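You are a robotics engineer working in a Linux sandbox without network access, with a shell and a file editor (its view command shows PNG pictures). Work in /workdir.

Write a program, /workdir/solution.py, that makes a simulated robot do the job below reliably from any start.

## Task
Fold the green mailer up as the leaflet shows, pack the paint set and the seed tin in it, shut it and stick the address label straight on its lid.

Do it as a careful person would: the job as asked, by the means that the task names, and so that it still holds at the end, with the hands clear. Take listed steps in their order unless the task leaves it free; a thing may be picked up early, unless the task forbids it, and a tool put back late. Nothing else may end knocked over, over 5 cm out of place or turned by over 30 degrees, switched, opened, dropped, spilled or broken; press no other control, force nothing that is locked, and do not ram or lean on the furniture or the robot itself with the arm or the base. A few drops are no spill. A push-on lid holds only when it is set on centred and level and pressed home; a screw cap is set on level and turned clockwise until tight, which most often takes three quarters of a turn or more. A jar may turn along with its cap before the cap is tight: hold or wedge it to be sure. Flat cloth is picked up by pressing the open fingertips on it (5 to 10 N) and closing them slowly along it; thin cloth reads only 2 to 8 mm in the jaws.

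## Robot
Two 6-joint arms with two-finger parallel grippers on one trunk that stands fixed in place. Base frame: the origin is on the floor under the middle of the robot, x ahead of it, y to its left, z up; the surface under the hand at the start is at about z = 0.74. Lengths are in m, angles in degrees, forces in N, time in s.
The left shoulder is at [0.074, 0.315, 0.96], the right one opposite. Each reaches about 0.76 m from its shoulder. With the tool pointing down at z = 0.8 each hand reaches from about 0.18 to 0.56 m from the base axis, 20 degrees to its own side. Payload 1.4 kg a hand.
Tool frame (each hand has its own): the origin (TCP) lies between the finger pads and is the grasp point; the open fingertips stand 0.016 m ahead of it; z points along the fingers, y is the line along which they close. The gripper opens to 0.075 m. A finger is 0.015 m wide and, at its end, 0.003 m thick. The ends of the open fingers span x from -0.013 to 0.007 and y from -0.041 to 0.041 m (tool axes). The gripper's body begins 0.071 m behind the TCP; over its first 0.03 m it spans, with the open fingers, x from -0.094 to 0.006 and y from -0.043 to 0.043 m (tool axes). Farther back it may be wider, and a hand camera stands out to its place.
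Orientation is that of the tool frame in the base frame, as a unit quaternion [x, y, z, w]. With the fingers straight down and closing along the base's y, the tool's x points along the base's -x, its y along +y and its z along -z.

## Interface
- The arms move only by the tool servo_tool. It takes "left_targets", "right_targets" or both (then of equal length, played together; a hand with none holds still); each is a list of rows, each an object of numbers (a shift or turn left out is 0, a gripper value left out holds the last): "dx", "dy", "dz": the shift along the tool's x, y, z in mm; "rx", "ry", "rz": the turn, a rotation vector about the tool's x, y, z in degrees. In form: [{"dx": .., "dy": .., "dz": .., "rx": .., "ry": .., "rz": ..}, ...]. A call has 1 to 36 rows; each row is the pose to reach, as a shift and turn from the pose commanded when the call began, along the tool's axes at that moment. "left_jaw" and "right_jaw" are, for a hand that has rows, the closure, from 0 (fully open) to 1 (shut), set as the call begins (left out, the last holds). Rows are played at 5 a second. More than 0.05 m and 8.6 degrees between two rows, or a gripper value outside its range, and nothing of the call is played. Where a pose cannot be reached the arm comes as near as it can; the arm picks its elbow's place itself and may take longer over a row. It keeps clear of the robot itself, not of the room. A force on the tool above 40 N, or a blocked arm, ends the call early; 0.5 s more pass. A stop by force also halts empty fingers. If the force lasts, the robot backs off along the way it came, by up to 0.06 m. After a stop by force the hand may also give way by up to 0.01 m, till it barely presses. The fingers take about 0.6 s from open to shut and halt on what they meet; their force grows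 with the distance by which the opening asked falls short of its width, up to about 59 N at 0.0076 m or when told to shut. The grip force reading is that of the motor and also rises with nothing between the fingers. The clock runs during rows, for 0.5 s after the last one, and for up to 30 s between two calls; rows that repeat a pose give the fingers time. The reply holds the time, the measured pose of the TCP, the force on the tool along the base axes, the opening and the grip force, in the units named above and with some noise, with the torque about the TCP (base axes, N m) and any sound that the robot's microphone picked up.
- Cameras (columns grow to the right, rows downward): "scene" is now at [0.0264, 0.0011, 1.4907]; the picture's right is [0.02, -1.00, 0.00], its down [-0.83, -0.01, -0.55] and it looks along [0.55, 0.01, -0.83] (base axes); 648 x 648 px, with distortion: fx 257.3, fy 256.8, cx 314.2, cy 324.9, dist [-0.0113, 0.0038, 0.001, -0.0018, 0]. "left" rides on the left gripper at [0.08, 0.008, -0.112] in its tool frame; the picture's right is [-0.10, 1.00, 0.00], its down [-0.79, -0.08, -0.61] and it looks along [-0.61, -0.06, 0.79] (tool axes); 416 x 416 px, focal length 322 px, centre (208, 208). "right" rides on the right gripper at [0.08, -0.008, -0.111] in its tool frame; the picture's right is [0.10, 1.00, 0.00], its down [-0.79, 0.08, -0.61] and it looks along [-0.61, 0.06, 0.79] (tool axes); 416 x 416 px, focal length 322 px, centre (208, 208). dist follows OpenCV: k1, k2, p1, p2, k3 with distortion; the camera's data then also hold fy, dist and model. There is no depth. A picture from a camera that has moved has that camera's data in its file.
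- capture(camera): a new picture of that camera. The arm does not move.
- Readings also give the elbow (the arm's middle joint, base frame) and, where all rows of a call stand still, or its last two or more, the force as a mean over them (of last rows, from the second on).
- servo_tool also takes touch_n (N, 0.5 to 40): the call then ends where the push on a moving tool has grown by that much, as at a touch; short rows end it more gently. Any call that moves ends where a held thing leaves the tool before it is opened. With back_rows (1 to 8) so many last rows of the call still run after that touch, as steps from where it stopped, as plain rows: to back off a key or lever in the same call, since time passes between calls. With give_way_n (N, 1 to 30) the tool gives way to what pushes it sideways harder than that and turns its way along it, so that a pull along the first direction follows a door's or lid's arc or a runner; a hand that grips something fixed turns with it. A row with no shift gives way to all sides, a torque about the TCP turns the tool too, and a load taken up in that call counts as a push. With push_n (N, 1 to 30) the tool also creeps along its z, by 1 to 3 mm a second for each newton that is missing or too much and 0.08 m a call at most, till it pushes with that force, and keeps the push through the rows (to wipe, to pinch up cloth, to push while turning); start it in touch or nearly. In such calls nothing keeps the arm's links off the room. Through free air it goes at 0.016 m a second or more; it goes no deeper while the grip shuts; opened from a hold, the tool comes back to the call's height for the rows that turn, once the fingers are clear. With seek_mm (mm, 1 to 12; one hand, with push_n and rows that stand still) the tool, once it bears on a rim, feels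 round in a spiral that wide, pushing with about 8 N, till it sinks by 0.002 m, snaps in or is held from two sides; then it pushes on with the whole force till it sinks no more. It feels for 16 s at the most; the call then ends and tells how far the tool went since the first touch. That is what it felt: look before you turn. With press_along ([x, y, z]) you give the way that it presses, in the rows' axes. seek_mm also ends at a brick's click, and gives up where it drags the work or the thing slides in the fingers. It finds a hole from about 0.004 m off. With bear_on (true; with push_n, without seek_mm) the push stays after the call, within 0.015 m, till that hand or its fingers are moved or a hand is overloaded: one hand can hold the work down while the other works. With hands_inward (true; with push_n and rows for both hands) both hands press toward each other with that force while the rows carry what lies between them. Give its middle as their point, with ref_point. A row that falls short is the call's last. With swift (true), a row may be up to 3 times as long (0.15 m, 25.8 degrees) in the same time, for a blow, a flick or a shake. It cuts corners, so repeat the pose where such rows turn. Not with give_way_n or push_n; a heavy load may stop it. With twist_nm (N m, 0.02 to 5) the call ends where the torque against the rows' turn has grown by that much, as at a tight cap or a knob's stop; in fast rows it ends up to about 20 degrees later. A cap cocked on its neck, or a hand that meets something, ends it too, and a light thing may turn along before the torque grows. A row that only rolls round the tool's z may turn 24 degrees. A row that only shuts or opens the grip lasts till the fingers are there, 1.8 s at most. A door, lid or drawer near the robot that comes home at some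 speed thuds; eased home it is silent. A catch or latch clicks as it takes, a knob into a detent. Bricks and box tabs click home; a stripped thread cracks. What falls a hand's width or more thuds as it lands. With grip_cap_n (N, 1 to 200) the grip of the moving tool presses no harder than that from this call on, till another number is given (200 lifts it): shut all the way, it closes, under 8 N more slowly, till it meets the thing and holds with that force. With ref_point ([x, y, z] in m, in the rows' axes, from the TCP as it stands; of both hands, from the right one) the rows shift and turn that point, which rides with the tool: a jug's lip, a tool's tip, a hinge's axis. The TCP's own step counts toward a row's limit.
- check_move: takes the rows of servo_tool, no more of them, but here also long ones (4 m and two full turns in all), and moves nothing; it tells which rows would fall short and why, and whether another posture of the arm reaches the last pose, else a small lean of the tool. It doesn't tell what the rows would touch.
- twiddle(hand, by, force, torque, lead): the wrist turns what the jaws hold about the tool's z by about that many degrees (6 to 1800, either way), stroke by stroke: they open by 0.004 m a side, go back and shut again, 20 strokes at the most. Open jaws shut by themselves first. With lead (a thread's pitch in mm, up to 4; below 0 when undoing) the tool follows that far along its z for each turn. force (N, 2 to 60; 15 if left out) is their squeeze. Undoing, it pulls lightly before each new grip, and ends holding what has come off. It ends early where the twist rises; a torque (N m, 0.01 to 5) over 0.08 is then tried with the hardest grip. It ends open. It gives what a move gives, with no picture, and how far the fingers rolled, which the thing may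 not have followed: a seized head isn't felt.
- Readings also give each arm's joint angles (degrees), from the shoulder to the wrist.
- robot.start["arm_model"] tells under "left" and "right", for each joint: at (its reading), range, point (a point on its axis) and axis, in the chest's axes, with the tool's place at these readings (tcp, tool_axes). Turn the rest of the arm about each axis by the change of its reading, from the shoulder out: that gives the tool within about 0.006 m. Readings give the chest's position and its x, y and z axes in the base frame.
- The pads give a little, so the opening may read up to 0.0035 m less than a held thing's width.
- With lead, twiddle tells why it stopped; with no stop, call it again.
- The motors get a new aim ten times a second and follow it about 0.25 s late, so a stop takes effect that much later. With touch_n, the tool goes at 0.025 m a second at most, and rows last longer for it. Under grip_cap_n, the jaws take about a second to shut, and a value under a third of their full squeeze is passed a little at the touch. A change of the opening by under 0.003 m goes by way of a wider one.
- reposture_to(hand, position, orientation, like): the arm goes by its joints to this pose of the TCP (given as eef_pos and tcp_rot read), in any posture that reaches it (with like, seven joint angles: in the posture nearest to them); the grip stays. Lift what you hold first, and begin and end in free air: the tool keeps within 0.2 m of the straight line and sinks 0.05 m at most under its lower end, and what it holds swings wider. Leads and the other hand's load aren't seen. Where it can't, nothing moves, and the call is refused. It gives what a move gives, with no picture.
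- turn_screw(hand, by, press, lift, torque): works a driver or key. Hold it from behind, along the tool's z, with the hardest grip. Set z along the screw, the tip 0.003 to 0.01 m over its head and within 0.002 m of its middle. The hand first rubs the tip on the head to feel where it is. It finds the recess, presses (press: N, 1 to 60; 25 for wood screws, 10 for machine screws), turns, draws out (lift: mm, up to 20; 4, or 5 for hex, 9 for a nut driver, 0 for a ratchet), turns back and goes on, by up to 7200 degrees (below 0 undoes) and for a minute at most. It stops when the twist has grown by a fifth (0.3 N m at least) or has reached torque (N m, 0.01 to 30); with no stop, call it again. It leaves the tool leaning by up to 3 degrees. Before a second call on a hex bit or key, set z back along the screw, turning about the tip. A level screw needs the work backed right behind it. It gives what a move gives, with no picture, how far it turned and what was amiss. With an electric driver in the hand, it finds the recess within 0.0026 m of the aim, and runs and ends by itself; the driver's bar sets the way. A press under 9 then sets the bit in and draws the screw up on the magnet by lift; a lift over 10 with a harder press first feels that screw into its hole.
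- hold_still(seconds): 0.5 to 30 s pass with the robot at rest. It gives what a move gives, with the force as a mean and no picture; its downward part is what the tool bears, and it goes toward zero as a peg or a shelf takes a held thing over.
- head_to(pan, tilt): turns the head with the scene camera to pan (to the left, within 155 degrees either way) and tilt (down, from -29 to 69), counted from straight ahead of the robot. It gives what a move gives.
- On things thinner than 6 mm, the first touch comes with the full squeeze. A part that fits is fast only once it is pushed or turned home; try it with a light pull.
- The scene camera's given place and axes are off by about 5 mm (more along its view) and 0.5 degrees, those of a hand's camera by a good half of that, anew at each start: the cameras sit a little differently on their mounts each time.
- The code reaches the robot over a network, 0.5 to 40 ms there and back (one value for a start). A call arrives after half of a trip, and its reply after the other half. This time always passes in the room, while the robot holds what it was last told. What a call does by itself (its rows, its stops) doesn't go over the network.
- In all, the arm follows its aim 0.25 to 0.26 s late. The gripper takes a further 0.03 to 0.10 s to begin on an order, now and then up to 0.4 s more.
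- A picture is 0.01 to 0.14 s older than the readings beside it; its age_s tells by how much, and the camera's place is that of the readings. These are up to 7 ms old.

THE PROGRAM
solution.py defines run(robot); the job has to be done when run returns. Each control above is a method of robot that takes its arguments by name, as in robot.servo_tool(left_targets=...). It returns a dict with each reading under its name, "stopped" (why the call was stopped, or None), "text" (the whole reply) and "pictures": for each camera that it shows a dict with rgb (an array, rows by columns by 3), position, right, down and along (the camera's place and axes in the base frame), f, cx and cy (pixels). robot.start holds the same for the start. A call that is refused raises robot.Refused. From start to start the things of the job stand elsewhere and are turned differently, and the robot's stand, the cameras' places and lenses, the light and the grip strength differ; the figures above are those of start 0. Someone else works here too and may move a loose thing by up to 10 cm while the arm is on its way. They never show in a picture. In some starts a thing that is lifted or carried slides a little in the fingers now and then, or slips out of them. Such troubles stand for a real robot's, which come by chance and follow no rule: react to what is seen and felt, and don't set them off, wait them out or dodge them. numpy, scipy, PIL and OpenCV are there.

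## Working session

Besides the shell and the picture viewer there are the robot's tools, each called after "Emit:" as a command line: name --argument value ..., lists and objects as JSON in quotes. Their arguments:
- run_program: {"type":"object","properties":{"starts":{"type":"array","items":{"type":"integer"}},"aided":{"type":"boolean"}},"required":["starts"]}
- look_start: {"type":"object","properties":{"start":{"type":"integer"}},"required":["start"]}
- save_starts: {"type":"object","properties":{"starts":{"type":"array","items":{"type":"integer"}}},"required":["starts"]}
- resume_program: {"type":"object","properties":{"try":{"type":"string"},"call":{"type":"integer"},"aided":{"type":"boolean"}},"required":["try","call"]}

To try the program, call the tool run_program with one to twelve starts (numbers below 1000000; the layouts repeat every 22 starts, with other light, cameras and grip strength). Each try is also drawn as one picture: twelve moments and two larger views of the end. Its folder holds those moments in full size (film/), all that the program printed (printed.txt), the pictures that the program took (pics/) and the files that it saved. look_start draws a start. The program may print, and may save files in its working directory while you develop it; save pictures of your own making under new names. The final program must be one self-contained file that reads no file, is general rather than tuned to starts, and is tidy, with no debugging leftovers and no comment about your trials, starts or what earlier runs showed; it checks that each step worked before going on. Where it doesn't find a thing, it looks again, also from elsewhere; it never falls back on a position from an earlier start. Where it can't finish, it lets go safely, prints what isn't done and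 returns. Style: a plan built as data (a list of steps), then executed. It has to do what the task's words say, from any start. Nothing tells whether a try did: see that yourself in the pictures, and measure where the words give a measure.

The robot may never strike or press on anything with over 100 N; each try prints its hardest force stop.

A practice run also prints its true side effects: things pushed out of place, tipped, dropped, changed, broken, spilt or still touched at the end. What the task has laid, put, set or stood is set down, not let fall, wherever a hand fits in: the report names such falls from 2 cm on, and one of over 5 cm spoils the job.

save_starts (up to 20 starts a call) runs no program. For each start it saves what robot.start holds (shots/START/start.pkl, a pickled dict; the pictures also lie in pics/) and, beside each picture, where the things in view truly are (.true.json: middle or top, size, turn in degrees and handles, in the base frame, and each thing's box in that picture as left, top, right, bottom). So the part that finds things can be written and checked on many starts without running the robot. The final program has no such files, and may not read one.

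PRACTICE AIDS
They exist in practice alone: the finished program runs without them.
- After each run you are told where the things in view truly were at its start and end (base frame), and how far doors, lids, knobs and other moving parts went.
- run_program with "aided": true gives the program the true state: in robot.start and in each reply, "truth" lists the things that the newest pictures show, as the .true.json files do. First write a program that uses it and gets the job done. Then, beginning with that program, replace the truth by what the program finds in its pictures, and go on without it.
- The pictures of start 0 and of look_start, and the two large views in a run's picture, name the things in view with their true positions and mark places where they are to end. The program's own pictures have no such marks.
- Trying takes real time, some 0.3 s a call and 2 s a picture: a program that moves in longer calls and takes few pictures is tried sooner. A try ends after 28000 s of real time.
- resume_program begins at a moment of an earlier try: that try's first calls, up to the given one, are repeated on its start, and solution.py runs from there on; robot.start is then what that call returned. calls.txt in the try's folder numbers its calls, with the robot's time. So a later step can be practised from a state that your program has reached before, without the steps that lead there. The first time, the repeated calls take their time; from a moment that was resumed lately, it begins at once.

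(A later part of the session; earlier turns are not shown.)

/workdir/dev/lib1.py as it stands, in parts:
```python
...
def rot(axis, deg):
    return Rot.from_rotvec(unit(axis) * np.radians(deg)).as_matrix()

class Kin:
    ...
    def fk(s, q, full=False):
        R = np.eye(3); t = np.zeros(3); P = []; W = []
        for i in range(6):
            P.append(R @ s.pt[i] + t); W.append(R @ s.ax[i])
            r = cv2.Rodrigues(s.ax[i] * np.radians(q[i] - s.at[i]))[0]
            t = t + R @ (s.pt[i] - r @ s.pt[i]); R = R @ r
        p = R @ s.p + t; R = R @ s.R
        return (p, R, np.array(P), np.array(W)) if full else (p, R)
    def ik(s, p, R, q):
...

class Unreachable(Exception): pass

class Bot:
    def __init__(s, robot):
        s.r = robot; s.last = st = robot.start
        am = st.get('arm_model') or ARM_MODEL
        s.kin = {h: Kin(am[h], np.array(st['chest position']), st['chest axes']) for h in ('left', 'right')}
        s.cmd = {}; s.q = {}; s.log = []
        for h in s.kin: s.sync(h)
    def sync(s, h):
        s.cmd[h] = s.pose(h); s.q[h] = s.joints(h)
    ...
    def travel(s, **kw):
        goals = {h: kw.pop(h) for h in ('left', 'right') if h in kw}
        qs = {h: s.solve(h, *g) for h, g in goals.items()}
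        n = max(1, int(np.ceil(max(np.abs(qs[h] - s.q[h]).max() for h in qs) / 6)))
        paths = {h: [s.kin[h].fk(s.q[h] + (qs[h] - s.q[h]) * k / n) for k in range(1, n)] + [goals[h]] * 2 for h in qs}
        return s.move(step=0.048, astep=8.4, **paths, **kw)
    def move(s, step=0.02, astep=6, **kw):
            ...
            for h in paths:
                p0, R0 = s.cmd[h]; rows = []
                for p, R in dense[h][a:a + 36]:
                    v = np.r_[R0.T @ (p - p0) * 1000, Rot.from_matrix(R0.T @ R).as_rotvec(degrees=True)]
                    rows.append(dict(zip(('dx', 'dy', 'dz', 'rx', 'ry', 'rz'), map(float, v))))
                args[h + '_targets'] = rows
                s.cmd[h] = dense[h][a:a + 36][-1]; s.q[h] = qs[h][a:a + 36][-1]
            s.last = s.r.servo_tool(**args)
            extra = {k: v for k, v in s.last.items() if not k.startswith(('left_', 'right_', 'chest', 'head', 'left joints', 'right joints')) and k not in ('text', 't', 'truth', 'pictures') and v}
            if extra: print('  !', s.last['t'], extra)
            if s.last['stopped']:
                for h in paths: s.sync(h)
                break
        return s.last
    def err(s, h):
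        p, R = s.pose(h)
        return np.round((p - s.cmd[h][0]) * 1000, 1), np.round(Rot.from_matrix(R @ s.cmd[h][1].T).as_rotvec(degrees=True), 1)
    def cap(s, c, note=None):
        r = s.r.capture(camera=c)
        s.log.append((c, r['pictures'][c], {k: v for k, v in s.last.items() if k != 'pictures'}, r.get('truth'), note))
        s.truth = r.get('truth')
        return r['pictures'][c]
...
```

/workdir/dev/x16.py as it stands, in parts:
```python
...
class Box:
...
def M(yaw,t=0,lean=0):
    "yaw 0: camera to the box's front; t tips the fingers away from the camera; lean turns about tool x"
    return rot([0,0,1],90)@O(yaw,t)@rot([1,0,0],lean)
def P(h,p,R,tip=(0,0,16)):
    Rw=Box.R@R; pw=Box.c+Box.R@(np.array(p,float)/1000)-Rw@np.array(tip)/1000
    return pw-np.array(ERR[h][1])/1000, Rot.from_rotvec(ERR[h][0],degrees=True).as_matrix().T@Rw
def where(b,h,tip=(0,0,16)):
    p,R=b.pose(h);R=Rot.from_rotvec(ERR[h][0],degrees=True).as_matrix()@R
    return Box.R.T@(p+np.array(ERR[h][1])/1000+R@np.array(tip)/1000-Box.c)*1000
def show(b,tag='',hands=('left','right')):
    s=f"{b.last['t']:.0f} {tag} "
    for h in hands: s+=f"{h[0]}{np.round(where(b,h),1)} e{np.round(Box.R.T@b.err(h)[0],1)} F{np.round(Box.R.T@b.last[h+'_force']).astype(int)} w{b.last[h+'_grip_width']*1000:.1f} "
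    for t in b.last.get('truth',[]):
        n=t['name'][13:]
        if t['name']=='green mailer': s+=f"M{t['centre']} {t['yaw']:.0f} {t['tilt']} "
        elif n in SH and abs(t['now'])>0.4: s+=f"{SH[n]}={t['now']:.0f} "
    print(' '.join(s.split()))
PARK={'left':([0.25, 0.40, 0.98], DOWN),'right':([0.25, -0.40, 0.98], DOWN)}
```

View /workdir/tmp/a.png

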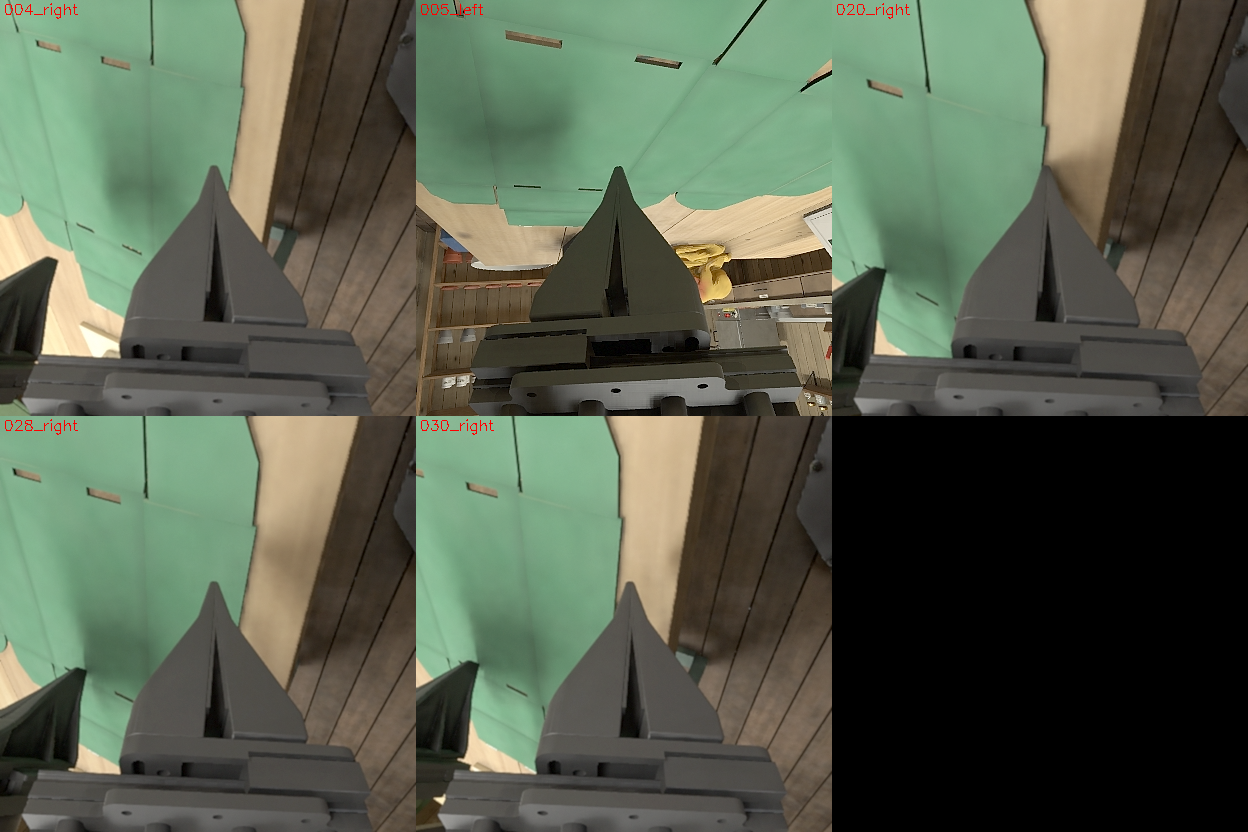

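```bash
cd /workdir; cat >> dev/x16.py <<'E'
def tru(b,n):
    return next((t for t in b.last.get('truth',[]) if t['name']==('green mailer '+n).strip()),None)
def ang(b,n):
    t=tru(b,n); return None if t is None else round(t['now'])
def upd(b):
    A=[];B=[]
    for n,p in (('',(0,0)),('front wall',(0,-56.5)),('back wall',(0,56.5)),('left outer wall',(-93.1,0)),('right outer wall',(93.1,0))):
        t=tru(b,n)
        if t: A.append(p);B.append(t.get('pivot',t['centre'])[:2])
    A=np.array(A)@[1,1j]/1000;B=np.array(B)@[1,1j]
    if len(A)<2: print('no upd');return
    a=np.angle(np.sum((B-B.mean())*np.conj(A-A.mean())));c=B.mean()-np.exp(1j*a)*A.mean()
    Box.R=rot([0,0,1],np.degrees(a));Box.c=np.array([c.real,c.imag,0.74])
E
cat > dev/e3.py <<'E'
def main(b):
    b.travel(**PARK,left_jaw=1,right_jaw=1); b.cap('scene')
    RL=M(-80,45)
    for lean,jaw,depth,dz in ((25,1,12,-3),(45,1,12,-3),(45,1,12,-10),(10,1,12,-3),(-10,1,12,-3),(25,0.5,12,-3),(45,0.5,12,-4),(25,0.5,22,-4),(55,0.5,12,-12)):
        upd(b)
        RR=M(90,0,lean); tip=(0,0,16) if jaw==1 else (0,37.5*(1-jaw),16)
        b.travel(left=P('left',[10,35,40],RL),right=P('right',[45,-135,40],RR,tip),right_jaw=jaw)
        b.move(left=P('left',[10,35,10],RL),right=P('right',[45,-135,10],RR,tip),step=0.01)
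        b.move(left=P('left',[6,30,-15],RL),right=P('right',[45,-135,dz],RR,tip),step=0.005)
        show(b,f'== {lean,jaw,depth,dz}')
        b.move(right=P('right',[45,-121+depth,dz],RR,tip),step=0.004); show(b,'in',['right'])
        o=[]
        for a in (8,16,30):
            r=65-depth
            b.move(right=P('right',[45,-56.5-r*np.cos(np.radians(a)),r*np.sin(np.radians(a))],RR,tip),step=0.003); o.append(ang(b,'front wall'))
        b.move(right=P('right',[45,-140,25],RR,tip)); print(o,'rel',ang(b,'front wall'))
        b.move(right=P('right',[45,-140,60],RR,tip))
        if ang(b,'front wall')>0:
            b.move(right=[P('right',[45,-110,60],RR,tip),P('right',[45,-110,-5],RR,tip),P('right',[45,-110,60],RR,tip)]); print('flattened',ang(b,'front wall'))
        b.move(left=P('left',[10,35,40],RL))
E
cat dev/lib1.py dev/x16.py dev/e3.py > solution.py
```

```text
(no output)
```

Emit:
run_program --starts '[16]' --aided true

```text
start 16: the program ran to its end; ended at 123 s after 92 calls; force stops 0; side effects: none; picture: runs/007_start16/film.png
truly, at the start (base frame, m): green mailer middle [0.44, 0.021, 0.741], turned -94.0 degrees; paint set middle [0.459, 0.448, 0.758], turned 6.0 degrees; green mailer inside top [0.444, 0.021, 0.743], turned -94.0 degrees; seed tin middle [0.468, 0.358, 0.758], turned 6.0 degrees; address label middle [0.467, -0.293, 0.815], turned -100.0 degrees; green mailer left front ear middle [0.36, 0.141, 0.741], turned to -0.0 degrees (shut 90.0, open 0.0); green mailer left wall top middle [0.45, 0.181, 0.741], turned to 0.0 degrees (shut 90.0, open 0.0); green mailer left inner wall middle [0.452, 0.215, 0.741], turned to 0.0 degrees (shut 90.0, open 0.0); green mailer left outer wall middle [0.447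, 0.146, 0.741], turned to -0.0 degrees (shut 90.0, open 0.0); green mailer front wall middle [0.352, 0.026, 0.741], turned to 0.0 degrees (shut 90.0, open 0.0); green mailer left back ear middle [0.533, 0.13, 0.741], turned to 0.0 degrees (shut 90.0, open 0.0); label feeder middle [0.511, -0.301, 0.777], turned -100.0 degrees; gift board middle [0.464, 0.4, 0.744], turned 6.0 degrees; green mailer back wall middle [0.528, 0.016, 0.741], turned to -0.0 degrees (shut 90.0, open 0.0); green mailer right inner wall middle [0.428, -0.173, 0.741], turned to 0.0 degrees (shut 90.0, open 0.0); green mailer right front ear middle [0.346, -0.088, 0.741], turned to -0.0 degrees (shut 90.0, open 0.0)
truly, at the end (base frame, m): green mailer middle [0.447, 0.015, 0.741], turned -92.0 degrees; paint set middle [0.459, 0.448, 0.758], turned 6.0 degrees; green mailer inside top [0.451, 0.015, 0.743], turned -92.0 degrees; seed tin middle [0.468, 0.358, 0.758], turned 6.0 degrees; address label middle [0.467, -0.293, 0.815], turned -100.0 degrees; green mailer back wall middle [0.535, 0.013, 0.741], turned to 0.0 degrees (shut 90.0, open 0.0); green mailer right back ear middle [0.53, -0.102, 0.742], turned to 0.0 degrees (shut 90.0, open 0.0); green mailer right outer wall middle [0.443, -0.109, 0.742], turned to 0.0 degrees (shut 90.0, open 0.0); green mailer left back ear middle [0.537, 0.128, 0.742], turned to 0.0 degrees (shut 90.0, open 0.0); green mailer front wall middle [0.36, 0.018, 0.742], turned to -0.0 degrees (shut 90.0, open 0.0); green mailer lid middle [0.622, 0.01, 0.742], turned to -0.0 degrees (shut 90.0, open 0.0); green mailer left outer wall middle [0.451, 0.14, 0.742], turned to 0.0 degrees (shut 90.0, open 0.0); green mailer right front ear middle [0.357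, -0.097, 0.742], turned to 0.0 degrees (shut 90.0, open 0.0); green mailer right wall top middle [0.442, -0.144, 0.742], turned to -0.0 degrees (shut 90.0, open 0.0); green mailer right lid wing middle [0.619, -0.095, 0.742], turned to 0.0 degrees (shut 90.0, open 0.0); green mailer left wall top middle [0.452, 0.175, 0.742], turned to -0.0 degrees (shut 90.0, open 0.0)
truly, parts that move: green mailer left front ear turns from 90 (shut) to 0 (open) degrees: -0 at the start, -0 to -0 on the way, 0 at the end; green mailer left wall top turns from 90 (shut) to 0 (open) degrees: 0 at the start, 0 to 0 on the way, -0 at the end; green mailer left inner wall turns from 90 (shut) to 0 (open) degrees: 0 at the start, 0 to 0 on the way, 0 at the end; green mailer left outer wall turns from 90 (shut) to 0 (open) degrees: -0 at the start, -0 to -0 on the way, 0 at the end; green mailer front wall turns from 90 (shut) to 0 (open) degrees: 0 at the start, 0 to 0 on the way, -0 at the end; green mailer left back ear turns from 90 (shut) to 0 (open) degrees: 0 at the start, 0 to 0 on the way, 0 at the end; green mailer back wall turns from 90 (shut) to 0 (open) degrees: -0 at the start, -0 to -0 on the way, 0 at the end; green mailer right inner wall turns from 90 (shut) to 0 (open) degrees: 0 at the start, 0 to 0 on the way, 0 at the end
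```

```bash
cd /workdir; R=$(ls -d runs/* | tail -1); cat $R/out.txt
```

```text
9 == (25, 1, 12, -3) l[17.9 49. 11. ] e[11.2 18.4 25.2] F[0 0 5] w0.0 r[ 42.5 -134.4 0.5] e[-2.4 0.6 3.5] F[-5 -1 0] w0.0 M[0.44, 0.02, 0.741] -93 0
11 in r[ 45.1 -123. 0.1] e[ 0.1 -13.5 3.3] F[ 2 -7 5] w0.0 M[0.44, 0.02, 0.742] -93 0
[0, 0, 0] rel 0
  ! 20.6 {'right hand out of reach, approached as far as the arm can': "row 4 (row 4: the arm would meet the robot's body; short by 0.009 m and 0.0 degrees)"}
  ! 21.5 {'right hand out of reach, approached as far as the arm can': "row 2 (row 2: the arm would meet the robot's body; short by 0.004 m and 0.0 degrees)"}
22 == (45, 1, 12, -3) l[11.9 39. 11.5] e[ 5.7 8.8 26.3] F[0 0 2] w0.0 r[ 45. -135. 19.9] e[ 0. 0. 23.] F[1 0 1] w0.0 M[0.445, 0.018, 0.741] -92 0
23 in r[ 45.9 -108.5 20.6] e[ 0.9 0.4 23.6] F[ 2 -1 1] w0.0 M[0.445, 0.018, 0.741] -92 0
[0, 0, 0] rel 0
  ! 34.2 {'right hand out of reach, approached as far as the arm can': "row 6 (row 6: the arm would meet the robot's body; short by 0.005 m and 0.0 degrees)"}
34 == (45, 1, 12, -10) l[11.6 40.4 11.9] e[ 5.4 10.2 26.7] F[ 2 4 -1] w0.0 r[ 44.9 -134.7 19.6] e[-0.1 0.2 29.6] F[ 0 -1 1] w0.0 M[0.445, 0.017, 0.741] -92 0
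36 in r[ 46. -109.2 19.3] e[ 1. -0.3 29.3] F[2 0 1] w0.0 M[0.445, 0.017, 0.741] -92 0
[0, 0, 0] rel 0
48 == (10, 1, 12, -3) l[12.4 38.9 11.9] e[ 6.2 8.8 26.7] F[0 0 2] w0.0 r[ 44.2 -134.7 26.8] e[-0.8 0.3 29.7] F[1 0 1] w0.0 M[0.446, 0.017, 0.741] -92 0
50 in r[ 44.3 -108.3 26.2] e[-0.7 0.6 29.1] F[ 3 -3 1] w0.0 M[0.446, 0.017, 0.741] -92 0
[0, 0, 0] rel 0
62 == (-10, 1, 12, -3) l[ 9.6 42.9 11.7] e[ 3.4 12.6 26.5] F[-1 0 2] w0.0 r[ 44.6 -136.7 28.2] e[-0.5 -2. 31.2] F[ 1 -2 0] w0.0 M[0.446, 0.017, 0.741] -92 0
  ! 62.5 {'right hand out of reach, approached as far as the arm can': 'row 2 (row 2: the arm would meet the other arm; short by 0.006 m and 0.0 degrees)'}
62 in r[ 44.7 -136.2 28. ] e[ -0.4 -27.5 31. ] F[ 3 -3 1] w0.0 M[0.446, 0.017, 0.741] -92 0
  ! 66.2 {'right hand out of reach, approached as far as the arm can': 'row 4 (row 4: the arm would meet the other arm; short by 0.005 m and 0.0 degrees)'}
[0, 0, 0] rel 0
74 == (25, 0.5, 12, -3) l[11.9 39.4 11.8] e[ 5.7 9.3 26.6] F[0 0 2] w0.0 r[ 44.2 -143.4 28.4] e[ -0.7 -25.7 23.3] F[ 1 -1 3] w38.1 M[0.446, 0.016, 0.741] -92 0
76 in r[ 45.6 -118.3 27.8] e[ 0.6 -26.7 22.7] F[ 2 -1 2] w38.1 M[0.446, 0.016, 0.741] -92 0
[0, 0, 0] rel 0
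  ! 87.4 {'right hand out of reach, approached as far as the arm can': "row 6 (row 6: the arm would meet the robot's body; short by 0.004 m and 0.0 degrees)"}
87 == (45, 0.5, 12, -4) l[11. 39.3 11.6] e[ 4.8 9.2 26.4] F[-1 -3 3] w0.0 r[ 45.4 -148.2 35.6] e[ 0.4 -26.7 26.1] F[ 1 -1 1] w38.1 M[0.447, 0.016, 0.741] -92 0
89 in r[ 45.4 -122. 36.6] e[ 0.4 -26.5 27. ] F[ 2 -1 2] w38.1 M[0.447, 0.016, 0.741] -92 0
[0, 0, 0] rel 0
101 == (25, 0.5, 22, -4) l[11.8 39.1 11.8] e[ 5.6 8.9 26.6] F[-1 0 3] w0.0 r[ 44.6 -142.9 31.2] e[ -0.4 -25.3 27.1] F[-1 1 1] w38.1 M[0.447, 0.015, 0.741] -92 0
103 in r[ 44.6 -107.5 32. ] e[ -0.3 -26. 27.9] F[ 2 -2 2] w38.1 M[0.447, 0.015, 0.741] -92 0
[0, 0, 0] rel 0
  ! 112.6 {'right hand out of reach, approached as far as the arm can': "row 2 (row 2: the arm would meet the robot's body; short by 0.003 m and 0.0 degrees)"}
  ! 113.4 {'right hand out of reach, approached as far as the arm can': "row 1 (row 1: the arm would meet the robot's body; short by 0.004 m and 0.0 degrees)"}
113 == (55, 0.5, 12, -12) l[12.2 38.8 40.7] e[ 6.1 8.8 55.7] F[-1 -3 2] w0.0 r[ 44.5 -150.7 69.1] e[ -0.6 -26.6 65.5] F[0 0 2] w38.1 M[0.447, 0.015, 0.741] -92 0
115 in r[ 45.8 -125.6 70.3] e[ 0.7 -27.6 66.6] F[ 1 -1 1] w38.1 M[0.447, 0.015, 0.741] -92 0
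[0, 0, 0] rel 0
```

```bash
cd /workdir; python3 - <<'E'
s=open('dev/lib1.py').read()
s=s.replace("""            if s.last['stopped']:
                for h in paths: s.sync(h)
                break
""","""            s.calls.append((dict(s.cmd), dict(s.q), {k: v for k, v in s.last.items() if k not in ('pictures', 'text')}))
            short = [h for h in paths if s.last['stopped'] or any(k.startswith(h + ' hand out') for k in s.last)]
            for h in short: s.sync(h)
            if short: break
""")
s=s.replace("s.log = []","s.log = []; s.calls = []")
s=s.replace("    def err(s, h):","""    def press(s, h, pose, F):
        k = s.kin[h]; q, e = k.ik(*pose, s.q[h]); p, R, P, W = k.fk(q, True)
        tau = np.cross(W, p + R[:, 2] * 0.016 - P) @ F
        return k.fk(q + np.degrees(tau / KP))
    def err(s, h):""")
s=s.replace("class Unreachable","KP = np.array([80, 80, 80, 10, 10, 10.])\nclass Unreachable")
s+="    pickle.dump(b.calls, open('calls.pkl', 'wb'))\n"
open('dev/lib1.py','w').write(s)
E
cat >> dev/x16.py <<'E'
def PF(b,h,p,R,F,tip=(0,0,16)): return b.press(h,P(h,p,R,tip),Box.R@np.array(F,float))
E
cat > dev/e3.py <<'E'
def main(b):
    b.travel(**PARK,left_jaw=1,right_jaw=1); b.cap('scene')
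    RL=M(-80,40)
    for lean,jaw,f in ((8,1,3),(25,0.5,3),(10,0.5,3),(25,0.5,1.5),(35,0.5,5),(0,0.5,4)):
        upd(b)
        RR=M(90,0,lean); tip=(0,0,16) if jaw==1 else (0,37.5*(1-jaw),16)
        b.travel(left=P('left',[-10,40,40],RL),right=P('right',[35,-135,40],RR,tip),right_jaw=jaw)
        b.move(left=P('left',[-10,40,10],RL),right=P('right',[35,-135,10],RR,tip),step=0.01)
        b.move(left=PF(b,'left',[-10,40,9],RL,[0,0,-12]),right=P('right',[35,-135,-4],RR,tip),step=0.01)
        show(b,f'== {lean,jaw,f}')
        b.move(right=[PF(b,'right',[35,-122,0],RR,[0,0.5,-0.7],tip),PF(b,'right',[35,-122,0],RR,[0,f,-0.7],tip)],step=0.004); show(b,'in',['right'])
        b.cap('right')
        o=[]
        for a,u in ((0,0.3),(0,0.6),(8,0.7),(16,0.7),(30,0.7)):
            r=65;c,s=np.cos(np.radians(a)),np.sin(np.radians(a))
            b.move(right=PF(b,'right',[35,-56.5-r*c,r*s],RR,[0,f*(c+u*s),f*(u*c-s)],tip),step=0.004); o.append((ang(b,'front wall'),np.round(where(b,'right',tip)[1:],1).tolist()))
        b.move(right=P('right',[35,-140,25],RR,tip)); print(o,'rel',ang(b,'front wall'))
        b.move(right=P('right',[35,-140,60],RR,tip))
        if ang(b,'front wall')>0:
            b.move(right=[P('right',[35,-110,60],RR,tip),P('right',[35,-110,-15],RR,tip),P('right',[35,-110,60],RR,tip)]); print('flattened',ang(b,'front wall'))
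        b.move(left=[P('left',[-10,40,9],RL),P('left',[-10,40,40],RL)])
E
cat dev/lib1.py dev/x16.py dev/e3.py > solution.py
```

```text
(no output)
```

Emit:
run_program --starts '[16]' --aided true

```text
start 16: the program ran to its end; ended at 101 s after 81 calls; force stops 1, the hardest at 40 N; side effects: none; picture: runs/008_start16/film.png
truly, at the start (base frame, m): green mailer middle [0.44, 0.021, 0.741], turned -94.0 degrees; paint set middle [0.459, 0.448, 0.758], turned 6.0 degrees; green mailer inside top [0.444, 0.021, 0.743], turned -94.0 degrees; seed tin middle [0.468, 0.358, 0.758], turned 6.0 degrees; address label middle [0.467, -0.293, 0.815], turned -100.0 degrees; green mailer left front ear middle [0.36, 0.141, 0.741], turned to -0.0 degrees (shut 90.0, open 0.0); green mailer left wall top middle [0.45, 0.181, 0.741], turned to 0.0 degrees (shut 90.0, open 0.0); green mailer left inner wall middle [0.452, 0.215, 0.741], turned to 0.0 degrees (shut 90.0, open 0.0); green mailer left outer wall middle [0.447, 0.146, 0.741], turned to -0.0 degrees (shut 90.0, open 0.0); green mailer front wall middle [0.352, 0.026, 0.741], turned to 0.0 degrees (shut 90.0, open 0.0); green mailer left back ear middle [0.533, 0.13, 0.741], turned to 0.0 degrees (shut 90.0, open 0.0); label feeder middle [0.511, -0.301, 0.777], turned -100.0 degrees; gift board middle [0.464, 0.4, 0.744], turned 6.0 degrees; green mailer back wall middle [0.528, 0.016, 0.741], turned to -0.0 degrees (shut 90.0, open 0.0); green mailer right inner wall middle [0.428, -0.173, 0.741], turned to 0.0 degrees (shut 90.0, open 0.0); green mailer right front ear middle [0.346, -0.088, 0.741], turned to -0.0 degrees (shut 90.0, open 0.0)
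truly, at the end (base frame, m): green mailer middle [0.485, 0.019, 0.742], turned -89.0 degrees; paint set middle [0.459, 0.448, 0.758], turned 6.0 degrees; green mailer inside top [0.489, 0.019, 0.743], turned -89.0 degrees; seed tin middle [0.468, 0.358, 0.758], turned 6.0 degrees; address label middle [0.467, -0.293, 0.815], turned -100.0 degrees; green mailer front wall middle [0.398, 0.017, 0.742], turned to -0.0 degrees (shut 90.0, open 0.0); green mailer back wall middle [0.573, 0.021, 0.741], turned to 0.0 degrees (shut 90.0, open 0.0); green mailer right front ear middle [0.401, -0.098, 0.742], turned to 0.0 degrees (shut 90.0, open 0.0); green mailer right back ear middle [0.574, -0.094, 0.742], turned to 0.0 degrees (shut 90.0, open 0.0); green mailer lid middle [0.66, 0.023, 0.742], turned to 0.0 degrees (shut 90.0, open 0.0); green mailer left back ear middle [0.569, 0.136, 0.742], turned to 0.0 degrees (shut 90.0, open 0.0); green mailer right outer wall middle [0.488, -0.106, 0.742], turned to 0.0 degrees (shut 90.0, open 0.0); green mailer left front ear middle [0.396, 0.132, 0.742], turned to 0.0 degrees (shut 90.0, open 0.0); green mailer left outer wall middle [0.483, 0.144, 0.742], turned to 0.0 degrees (shut 90.0, open 0.0); green mailer right wall top middle [0.489, -0.141, 0.742], turned to 0.0 degrees (shut 90.0, open 0.0); green mailer right lid wing middle [0.662, -0.082, 0.742], turned to 0.0 degrees (shut 90.0, open 0.0)
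truly, parts that move: green mailer left front ear turns from 90 (shut) to 0 (open) degrees: -0 at the start, -0 to -0 on the way, 0 at the end; green mailer left wall top turns from 90 (shut) to 0 (open) degrees: 0 at the start, 0 to 0 on the way, -0 at the end; green mailer left inner wall turns from 90 (shut) to 0 (open) degrees: 0 at the start, 0 to 0 on the way, 0 at the end; green mailer left outer wall turns from 90 (shut) to 0 (open) degrees: -0 at the start, -0 to -0 on the way, 0 at the end; green mailer front wall turns from 90 (shut) to 0 (open) degrees: 0 at the start, -0.1 to 1.3 on the way, -0 at the end; green mailer left back ear turns from 90 (shut) to 0 (open) degrees: 0 at the start, 0 to 0 on the way, 0 at the end; green mailer back wall turns from 90 (shut) to 0 (open) degrees: -0 at the start, -0 to -0 on the way, 0 at the end; green mailer right inner wall turns from 90 (shut) to 0 (open) degrees: 0 at the start, 0 to 0 on the way, 0 at the end
```

```bash
cd /workdir; R=$(ls -d runs/* | tail -1); cat $R/out.txt
```

```text
9 == (8, 1, 3) l[-12.7 40.6 7.3] e[28.1 43.9 49.3] F[ 1 2 12] w0.0 r[ 33.5 -134.4 -0.3] e[-1.4 0.6 3.7] F[ 0 -2 2] w0.0 M[0.44, 0.021, 0.741] -94 0
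11 in r[ 35.4 -121.9 0.3] e[ 3.9 -16.1 -3.3] F[ 0 -3 1] w0.0 M[0.44, 0.021, 0.741] -93 0
[(1, [-121.6, 1.6]), (1, [-121.1, 2.4]), (1, [-105.8, 14.3]), (1, [-98.8, 24.6]), (1, [-92.2, 36.7])] rel 1
  ! 20.3 {'stopped': 'stopped in row 7 (right hand): the force on the tool passed its limit at 40 N (the readings are from after the stop); the commanded pose is now the measured one', 'stops so far': '1, the hardest at 40 N', 'stopped in row 7 (right hand)': 'the force on the tool passed its limit at 40 N (the readings are from after the stop); the commanded pose is now the measured one'}
flattened 0
  ! 22.0 {'stops so far': '1, the hardest at 40 N'}
  ! 23.3 {'stops so far': '1, the hardest at 40 N'}
  ! 24.6 {'stops so far': '1, the hardest at 40 N'}
  ! 26.9 {'stops so far': '1, the hardest at 40 N'}
27 == (25, 0.5, 3) l[-11.8 42.7 10.6] e[29.1 45.9 52.6] F[-2 -5 2] w0.0 r[ 36. -119.8 8.7] e[ 1. -1.7 4.9] F[-1 1 2] w37.0 M[0.439, 0.02, 0.742] -93 0
  ! 29.0 {'stops so far': '1, the hardest at 40 N'}
29 in r[ 33.8 -96.3 11.1] e[ 0.4 -3.8 -1.9] F[ 1 -1 0] w37.0 M[0.449, 0.019, 0.742] -92 0
  ! 29.9 {'stops so far': '1, the hardest at 40 N'}
  ! 30.6 {'stops so far': '1, the hardest at 40 N'}
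  ! 31.7 {'stops so far': '1, the hardest at 40 N'}
  ! 32.8 {'stops so far': '1, the hardest at 40 N'}
  ! 34.2 {'stops so far': '1, the hardest at 40 N'}
  ! 35.3 {'stops so far': '1, the hardest at 40 N'}
[(0, [-108.9, 5.3]), (0, [-105.9, 6.4]), (0, [-104.8, 15.9]), (0, [-102.1, 23.5]), (0, [-96.0, 35.6])] rel 0
  ! 36.2 {'stops so far': '1, the hardest at 40 N'}
  ! 37.9 {'stops so far': '1, the hardest at 40 N'}
  ! 39.2 {'stops so far': '1, the hardest at 40 N'}
  ! 40.5 {'stops so far': '1, the hardest at 40 N'}
  ! 42.6 {'stops so far': '1, the hardest at 40 N'}
43 == (10, 0.5, 3) l[-12.7 40.7 10.6] e[29.4 44.5 54.2] F[-1 -5 1] w0.0 r[ 35.4 -117.8 3.3] e[ 0.4 -1.2 4.1] F[ 1 -1 3] w37.0 M[0.45, 0.019, 0.742] -92 0
  ! 45.0 {'stops so far': '1, the hardest at 40 N'}
45 in r[ 36.1 -95. 4.4] e[ 4.8 -8.4 -3.4] F[ 3 -2 2] w37.0 M[0.457, 0.019, 0.742] -91 0
  ! 45.9 {'stops so far': '1, the hardest at 40 N'}
  ! 46.6 {'stops so far': '1, the hardest at 40 N'}
  ! 47.7 {'stops so far': '1, the hardest at 40 N'}
  ! 48.8 {'stops so far': '1, the hardest at 40 N'}
  ! 50.1 {'stops so far': '1, the hardest at 40 N'}
  ! 51.2 {'stops so far': '1, the hardest at 40 N'}
[(0, [-105.5, 3.8]), (0, [-101.8, 5.8]), (0, [-100.0, 13.1]), (0, [-97.6, 20.5]), (0, [-92.1, 33.2])] rel 0
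  ! 52.2 {'stops so far': '1, the hardest at 40 N'}
  ! 53.9 {'stops so far': '1, the hardest at 40 N'}
  ! 55.2 {'stops so far': '1, the hardest at 40 N'}
  ! 56.5 {'stops so far': '1, the hardest at 40 N'}
  ! 58.6 {'stops so far': '1, the hardest at 40 N'}
59 == (25, 0.5, 1.5) l[-11.7 41.6 11.3] e[30.9 45.9 57. ] F[ 1 5 -1] w0.0 r[ 36.5 -119.3 9. ] e[ 1.5 -1.2 5.2] F[ 3 -1 5] w37.0 M[0.464, 0.019, 0.741] -91 0
  ! 60.4 {'stops so far': '1, the hardest at 40 N'}
60 in r[ 37.3 -106.2 9.1] e[ 2.9 -6.5 -0.4] F[ 1 -3 4] w37.0 M[0.464, 0.019, 0.741] -91 0
  ! 61.3 {'stops so far': '1, the hardest at 40 N'}
  ! 62.0 {'stops so far': '1, the hardest at 40 N'}
  ! 63.1 {'stops so far': '1, the hardest at 40 N'}
  ! 64.2 {'stops so far': '1, the hardest at 40 N'}
  ! 65.5 {'stops so far': '1, the hardest at 40 N'}
  ! 66.4 {'stops so far': '1, the hardest at 40 N'}
[(0, [-116.4, 2.7]), (0, [-115.8, 2.6]), (0, [-113.9, 9.8]), (0, [-112.3, 17.3]), (0, [-105.4, 30.8])] rel 0
  ! 67.3 {'stops so far': '1, the hardest at 40 N'}
  ! 69.1 {'stops so far': '1, the hardest at 40 N'}
  ! 70.4 {'stops so far': '1, the hardest at 40 N'}
  ! 71.7 {'stops so far': '1, the hardest at 40 N'}
  ! 73.8 {'stops so far': '1, the hardest at 40 N'}
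74 == (35, 0.5, 5) l[-11. 39. 10.9] e[32.2 43.5 57.5] F[ 0 -2 1] w0.0 r[ 36.2 -120.7 12.5] e[ 1.1 -1. 5.8] F[ 1 -2 5] w36.8 M[0.469, 0.018, 0.741] -90 0
  ! 76.3 {'stops so far': '1, the hardest at 40 N'}
76 in r[ 32.2 -90.7 20. ] e[-0. -2.4 -2.5] F[-1 -1 0] w37.2 M[0.471, 0.018, 0.742] -90 0
  ! 77.5 {'stops so far': '1, the hardest at 40 N'}
  ! 78.4 {'stops so far': '1, the hardest at 40 N'}
  ! 79.5 {'stops so far': '1, the hardest at 40 N'}
  ! 80.4 {'stops so far': '1, the hardest at 40 N'}
  ! 81.5 {'stops so far': '1, the hardest at 40 N'}
  ! 82.6 {'stops so far': '1, the hardest at 40 N'}
[(0, [-99.4, 13.6]), (0, [-95.5, 18.4]), (0, [-93.0, 28.7]), (0, [-91.5, 36.5]), (0, [-89.2, 45.8])] rel 0
  ! 83.5 {'stops so far': '1, the hardest at 40 N'}
  ! 85.3 {'stops so far': '1, the hardest at 40 N'}
  ! 87.2 {'stops so far': '1, the hardest at 40 N'}
  ! 88.5 {'stops so far': '1, the hardest at 40 N'}
  ! 90.6 {'stops so far': '1, the hardest at 40 N'}
91 == (0, 0.5, 4) l[-10.1 38.2 10.4] e[33.4 42.9 57.4] F[ 0 -1 3] w0.0 r[ 35.5 -117.1 1.3] e[ 0.4 -0.8 5.3] F[ 1 -1 4] w37.2 M[0.471, 0.018, 0.741] -90 0
  ! 93.3 {'stops so far': '1, the hardest at 40 N'}
93 in r[ 32.9 -86.5 1.1] e[ 3.7 -10.7 -4.2] F[ 2 -3 1] w37.2 M[0.484, 0.019, 0.742] -89 0
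  ! 94.3 {'stops so far': '1, the hardest at 40 N'}
  ! 95.0 {'right hand out of reach, approached as far as the arm can': 'row 1 (row 1: the arm would meet the other arm; short by 0.004 m and 0.0 degrees)', 'stops so far': '1, the hardest at 40 N'}
  ! 95.7 {'right hand out of reach, approached as far as the arm can': 'row 1 (row 1: the arm would meet the other arm; short by 0.005 m and 1.0 degrees)', 'stops so far': '1, the hardest at 40 N'}
  ! 96.4 {'right hand out of reach, approached as far as the arm can': 'row 1 (row 1: the arm would meet the other arm; short by 0.004 m and 0.0 degrees)', 'stops so far': '1, the hardest at 40 N'}
  ! 97.1 {'right hand out of reach, approached as far as the arm can': 'row 1 (row 1: the arm would meet the other arm; short by 0.003 m and 0.0 degrees)', 'stops so far': '1, the hardest at 40 N'}
  ! 98.2 {'stops so far': '1, the hardest at 40 N'}
[(0, [-103.8, 0.5]), (0, [-103.8, 0.6]), (0, [-103.8, 0.6]), (0, [-103.8, 0.6]), (0, [-103.7, 0.6])] rel 0
  ! 99.2 {'stops so far': '1, the hardest at 40 N'}
  ! 100.9 {'stops so far': '1, the hardest at 40 N'}
```

```bash
cd /workdir; python3 - <<'E'
s=open('dev/lib1.py').read()
s=s.replace("short = [h for h in paths if","short = [h for h in s.kin if")
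s=s.replace("('left_', 'right_', 'chest',","('stops so', 'stopped in', 'left_', 'right_', 'chest',")
s=s.replace("if extra: print('  !', s.last['t'], extra)","if extra: print('  !', s.last['t'], [(k[:5], str(v)[:90]) for k, v in extra.items()])")
open('dev/lib1.py','w').write(s)
E
cat > dev/e3.py <<'E'
def main(b):
    b.travel(**PARK,left_jaw=1,right_jaw=1); b.cap('scene')
    RL=M(-80,40)
    for lean,jaw,f in ((0,1,6),(10,0.6,6),(25,0.6,6),(32,0.6,4),(15,0.6,3)):
        upd(b)
        RR=M(90,0,lean); tip=(0,0,16) if jaw==1 else (0,37.5*(1-jaw),16)
        b.travel(left=P('left',[-15,42,40],RL),right=P('right',[30,-135,40],RR,tip),right_jaw=jaw)
        b.move(left=P('left',[-15,42,10],RL),right=P('right',[30,-135,10],RR,tip),step=0.01)
        b.move(left=PF(b,'left',[-15,42,9],RL,[0,0,-16]),right=P('right',[30,-135,-4],RR,tip),step=0.01)
        show(b,f'== {lean,jaw,f}')
        b.move(right=[PF(b,'right',[30,-122,0],RR,[0,0.5,-0.7],tip),PF(b,'right',[30,-122,0],RR,[-0.15*f,f,-0.7],tip)],step=0.004); show(b,'in',['right'])
        b.cap('right')
        o=[]
        for a,u in ((0,0.15),(0,0.3),(2,0.4),(5,0.45),(10,0.5),(18,0.5),(30,0.5)):
            r=65;c,s=np.cos(np.radians(a)),np.sin(np.radians(a))
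            b.move(right=PF(b,'right',[30,-56.5-r*c,r*s],RR,[-0.15*f,f*(c+u*s),f*(u*c-s)],tip),step=0.004); o.append((tru(b,'front wall')['now'],*np.round(where(b,'right',tip)[1:],1).tolist()))
        b.move(right=P('right',[30,-140,25],RR,tip)); print(o,'rel',ang(b,'front wall'))
        b.move(right=P('right',[30,-140,60],RR,tip))
        if ang(b,'front wall')>0:
            b.move(right=[P('right',[30,-110,60],RR,tip),P('right',[30,-110,-10],RR,tip),P('right',[30,-110,40],RR,tip)],step=0.006); print('flattened',ang(b,'front wall'))
        b.move(left=[P('left',[-15,42,9],RL),P('left',[-15,42,40],RL)])
E
cat dev/lib1.py dev/x16.py dev/e3.py > solution.py
```

```text
(no output)
```

Emit:
run_program --starts '[16]' --aided true

```text
start 16: the program ran to its end; ended at 100 s after 79 calls; force stops 0; side effects: kit box is still touched; picture: runs/009_start16/film.png
truly, at the start (base frame, m): green mailer middle [0.44, 0.021, 0.741], turned -94.0 degrees; paint set middle [0.459, 0.448, 0.758], turned 6.0 degrees; green mailer inside top [0.444, 0.021, 0.743], turned -94.0 degrees; seed tin middle [0.468, 0.358, 0.758], turned 6.0 degrees; address label middle [0.467, -0.293, 0.815], turned -100.0 degrees; green mailer left front ear middle [0.36, 0.141, 0.741], turned to -0.0 degrees (shut 90.0, open 0.0); green mailer left wall top middle [0.45, 0.181, 0.741], turned to 0.0 degrees (shut 90.0, open 0.0); green mailer left inner wall middle [0.452, 0.215, 0.741], turned to 0.0 degrees (shut 90.0, open 0.0); green mailer left outer wall middle [0.447, 0.146, 0.741], turned to -0.0 degrees (shut 90.0, open 0.0); green mailer front wall middle [0.352, 0.026, 0.741], turned to 0.0 degrees (shut 90.0, open 0.0); green mailer left back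 ear middle [0.533, 0.13, 0.741], turned to 0.0 degrees (shut 90.0, open 0.0); label feeder middle [0.511, -0.301, 0.777], turned -100.0 degrees; gift board middle [0.464, 0.4, 0.744], turned 6.0 degrees; green mailer back wall middle [0.528, 0.016, 0.741], turned to -0.0 degrees (shut 90.0, open 0.0); green mailer right inner wall middle [0.428, -0.173, 0.741], turned to 0.0 degrees (shut 90.0, open 0.0); green mailer right front ear middle [0.346, -0.088, 0.741], turned to -0.0 degrees (shut 90.0, open 0.0)
truly, at the end (base frame, m): green mailer middle [0.413, 0.041, 0.741], turned -91.0 degrees; paint set middle [0.459, 0.448, 0.758], turned 6.0 degrees; green mailer inside top [0.417, 0.041, 0.743], turned -91.0 degrees; seed tin middle [0.468, 0.358, 0.758], turned 6.0 degrees; green mailer back wall middle [0.501, 0.039, 0.741], turned to 0.0 degrees (shut 90.0, open 0.0); green mailer front wall middle [0.326, 0.043, 0.742], turned to 0.0 degrees (shut 90.0, open 0.0); green mailer left outer wall middle [0.416, 0.166, 0.742], turned to 0.0 degrees (shut 90.0, open 0.0); green mailer left back ear middle [0.502, 0.154, 0.742], turned to 0.1 degrees (shut 90.0, open 0.0); green mailer right front ear middle [0.324, -0.072, 0.742], turned to 0.1 degrees (shut 90.0, open 0.0); green mailer left wall top middle [0.417, 0.201, 0.742], turned to -0.0 degrees (shut 90.0, open 0.0); green mailer left front ear middle [0.329, 0.158, 0.742], turned to 0.0 degrees (shut 90.0, open 0.0); green mailer lid middle [0.588, 0.037, 0.742], turned to 0.0 degrees (shut 90.0, open 0.0); green mailer right outer wall middle [0.411, -0.084, 0.742], turned to 0.0 degrees (shut 90.0, open 0.0); green mailer right back ear middle [0.497, -0.076, 0.742], turned to 0.0 degrees (shut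 90.0, open 0.0); green mailer left lid wing middle [0.59, 0.142, 0.742], turned to 0.0 degrees (shut 90.0, open 0.0); green mailer left inner wall middle [0.417, 0.235, 0.742], turned to -0.0 degrees (shut 90.0, open 0.0)
truly, parts that move: green mailer left front ear turns from 90 (shut) to 0 (open) degrees: -0 at the start, -0 to -0 on the way, 0 at the end; green mailer left wall top turns from 90 (shut) to 0 (open) degrees: 0 at the start, 0 to 0 on the way, -0 at the end; green mailer left inner wall turns from 90 (shut) to 0 (open) degrees: 0 at the start, 0 to 0 on the way, -0 at the end; green mailer left outer wall turns from 90 (shut) to 0 (open) degrees: -0 at the start, -0 to 0.1 on the way, 0 at the end; green mailer front wall turns from 90 (shut) to 0 (open) degrees: 0 at the start, 0 to 12.9 on the way, 0 at the end; green mailer left back ear turns from 90 (shut) to 0 (open) degrees: 0 at the start, 0 to 0.1 on the way, 0.1 at the end; green mailer back wall turns from 90 (shut) to 0 (open) degrees: -0 at the start, -0 to 0.4 on the way, 0 at the end; green mailer right inner wall turns from 90 (shut) to 0 (open) degrees: 0 at the start, 0 to 0 on the way, 0 at the end
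```

```bash
cd /workdir; R=$(ls -d runs/* | tail -1); cat $R/out.txt
```

```text
10 == (0, 1, 6) l[-18.2 40.8 5.7] e[37.8 57.9 61.9] F[ 0 0 16] w0.0 r[ 28.4 -134.5 -0.7] e[-1.4 0.5 3.3] F[-1 -1 1] w0.0 M[0.44, 0.021, 0.741] -94 0
  ! 12.5 [('right', 'row 12 (row 12: the arm would meet the other arm; short by 0.006 m and 1.0 degrees)')]
12 in r[ 29.3 -120.7 1.3] e[0. 0. 0.] F[ 2 -5 0] w0.0 M[0.44, 0.021, 0.741] -94 0
  ! 13.2 [('right', 'row 1 (row 1: the arm would meet the other arm; short by 0.004 m and 1.0 degrees)')]
  ! 13.9 [('right', 'row 1 (row 1: the arm would meet the other arm; short by 0.004 m and 1.0 degrees)')]
  ! 14.6 [('right', 'row 1 (row 1: the arm would meet the other arm; short by 0.004 m and 1.0 degrees)')]
  ! 15.3 [('right', 'row 1 (row 1: the arm would meet the other arm; short by 0.004 m and 1.0 degrees)')]
  ! 16.1 [('right', 'row 1 (row 1: the arm would meet the other arm; short by 0.004 m and 1.0 degrees)')]
  ! 16.8 [('right', 'row 1 (row 1: the arm would meet the other arm; short by 0.003 m and 1.0 degrees)')]
  ! 17.5 [('right', 'row 1 (row 1: the arm would meet the other arm; short by 0.004 m and 1.0 degrees)')]
[(-0.0, -120.7, 1.3), (-0.0, -120.7, 1.3), (-0.0, -120.7, 1.3), (-0.0, -120.6, 1.3), (-0.0, -120.6, 1.3), (-0.0, -120.6, 1.3), (-0.0, -120.6, 1.3)] rel 1
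  ! 21.5 [('right', 'row 8 (row 8: the arm would meet the other arm; short by 0.004 m and 0.0 degrees)')]
flattened 1
  ! 22.2 [('left ', 'row 1 (row 1: the arm would meet the other arm; short by 0.017 m and 3.0 degrees)')]
27 == (10, 0.6, 6) l[-29.3 28.3 -4.5] e[27.3 45.6 52. ] F[ 1 2 30] w0.0 r[ 30.6 -116.8 2.1] e[0.6 3.4 3.5] F[ 3 -2 6] w30.1 M[0.435, 0.025, 0.741] -93 0 F=1
30 in r[ 33.3 -108. 2.9] e[ 17.1 -35.1 -12. ] F[ 4 -9 3] w30.4 M[0.435, 0.025, 0.741] -93 0 F=1
[(0.8, -122.6, 0.9), (0.9, -122.5, 1.2), (0.9, -122.4, 1.4), (1.4, -122.1, 1.9), (2.5, -121.8, 3.3), (7.3, -121.3, 9.2), (12.9, -118.5, 16.5)] rel 0
46 == (25, 0.6, 6) l[-30. 25. -4.] e[27.1 41.9 50.5] F[ 0 0 29] w0.0 r[ 30.8 -117.3 7. ] e[0.7 3.9 4.7] F[ 4 -3 6] w29.9 M[0.428, 0.031, 0.741] -92 0
49 in r[ 32.6 -111.1 8.1] e[ 12.9 -28.8 -12.1] F[ 1 -9 6] w30.4 M[0.428, 0.031, 0.741] -92 0
[(0.0, -124.6, 2.1), (0.0, -124.5, 2.4), (-0.0, -124.4, 2.6), (-0.0, -124.4, 2.8), (0.1, -123.9, 3.4), (0.9, -90.0, 24.2), (0.9, -79.9, 39.0)] rel 1
flattened 0
70 == (32, 0.6, 4) l[-32.1 26.2 -4.1] e[25.2 42.4 48.3] F[ 0 -3 31] w0.0 r[ 31.6 -118.8 8.6] e[1.5 3.5 4.6] F[ 3 -3 7] w29.9 M[0.422, 0.035, 0.741] -92 0
72 in r[ 30.1 -111.1 9.4] e[ 5.4 -16. -6.3] F[ 2 -7 6] w30.1 M[0.423, 0.035, 0.741] -92 0
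[(0.0, -123.4, 2.1), (0.0, -123.2, 2.4), (0.0, -123.1, 2.6), (0.0, -123.2, 3.1), (0.0, -122.9, 3.7), (-0.0, -99.7, 23.4), (-0.0, -93.7, 34.1)] rel 0
87 == (15, 0.6, 3) l[-34.2 23.4 -3.7] e[23.6 39.3 47.4] F[-1 -3 30] w0.0 r[ 31.4 -117.6 3.8] e[1.4 2.8 3.9] F[ 2 -1 6] w30.2 M[0.417, 0.039, 0.741] -91 0
90 in r[ 32.7 -114.6 3.9] e[ 8.7 -21.8 -4.9] F[ 0 -7 4] w30.1 M[0.417, 0.039, 0.741] -91 0
[(0.0, -129.1, 0.4), (0.0, -129.0, 0.6), (0.0, -128.7, 1.0), (0.1, -123.3, 2.8), (0.1, -123.2, 3.6), (-0.0, -100.7, 19.3), (-0.0, -94.0, 29.1)] rel 0
```

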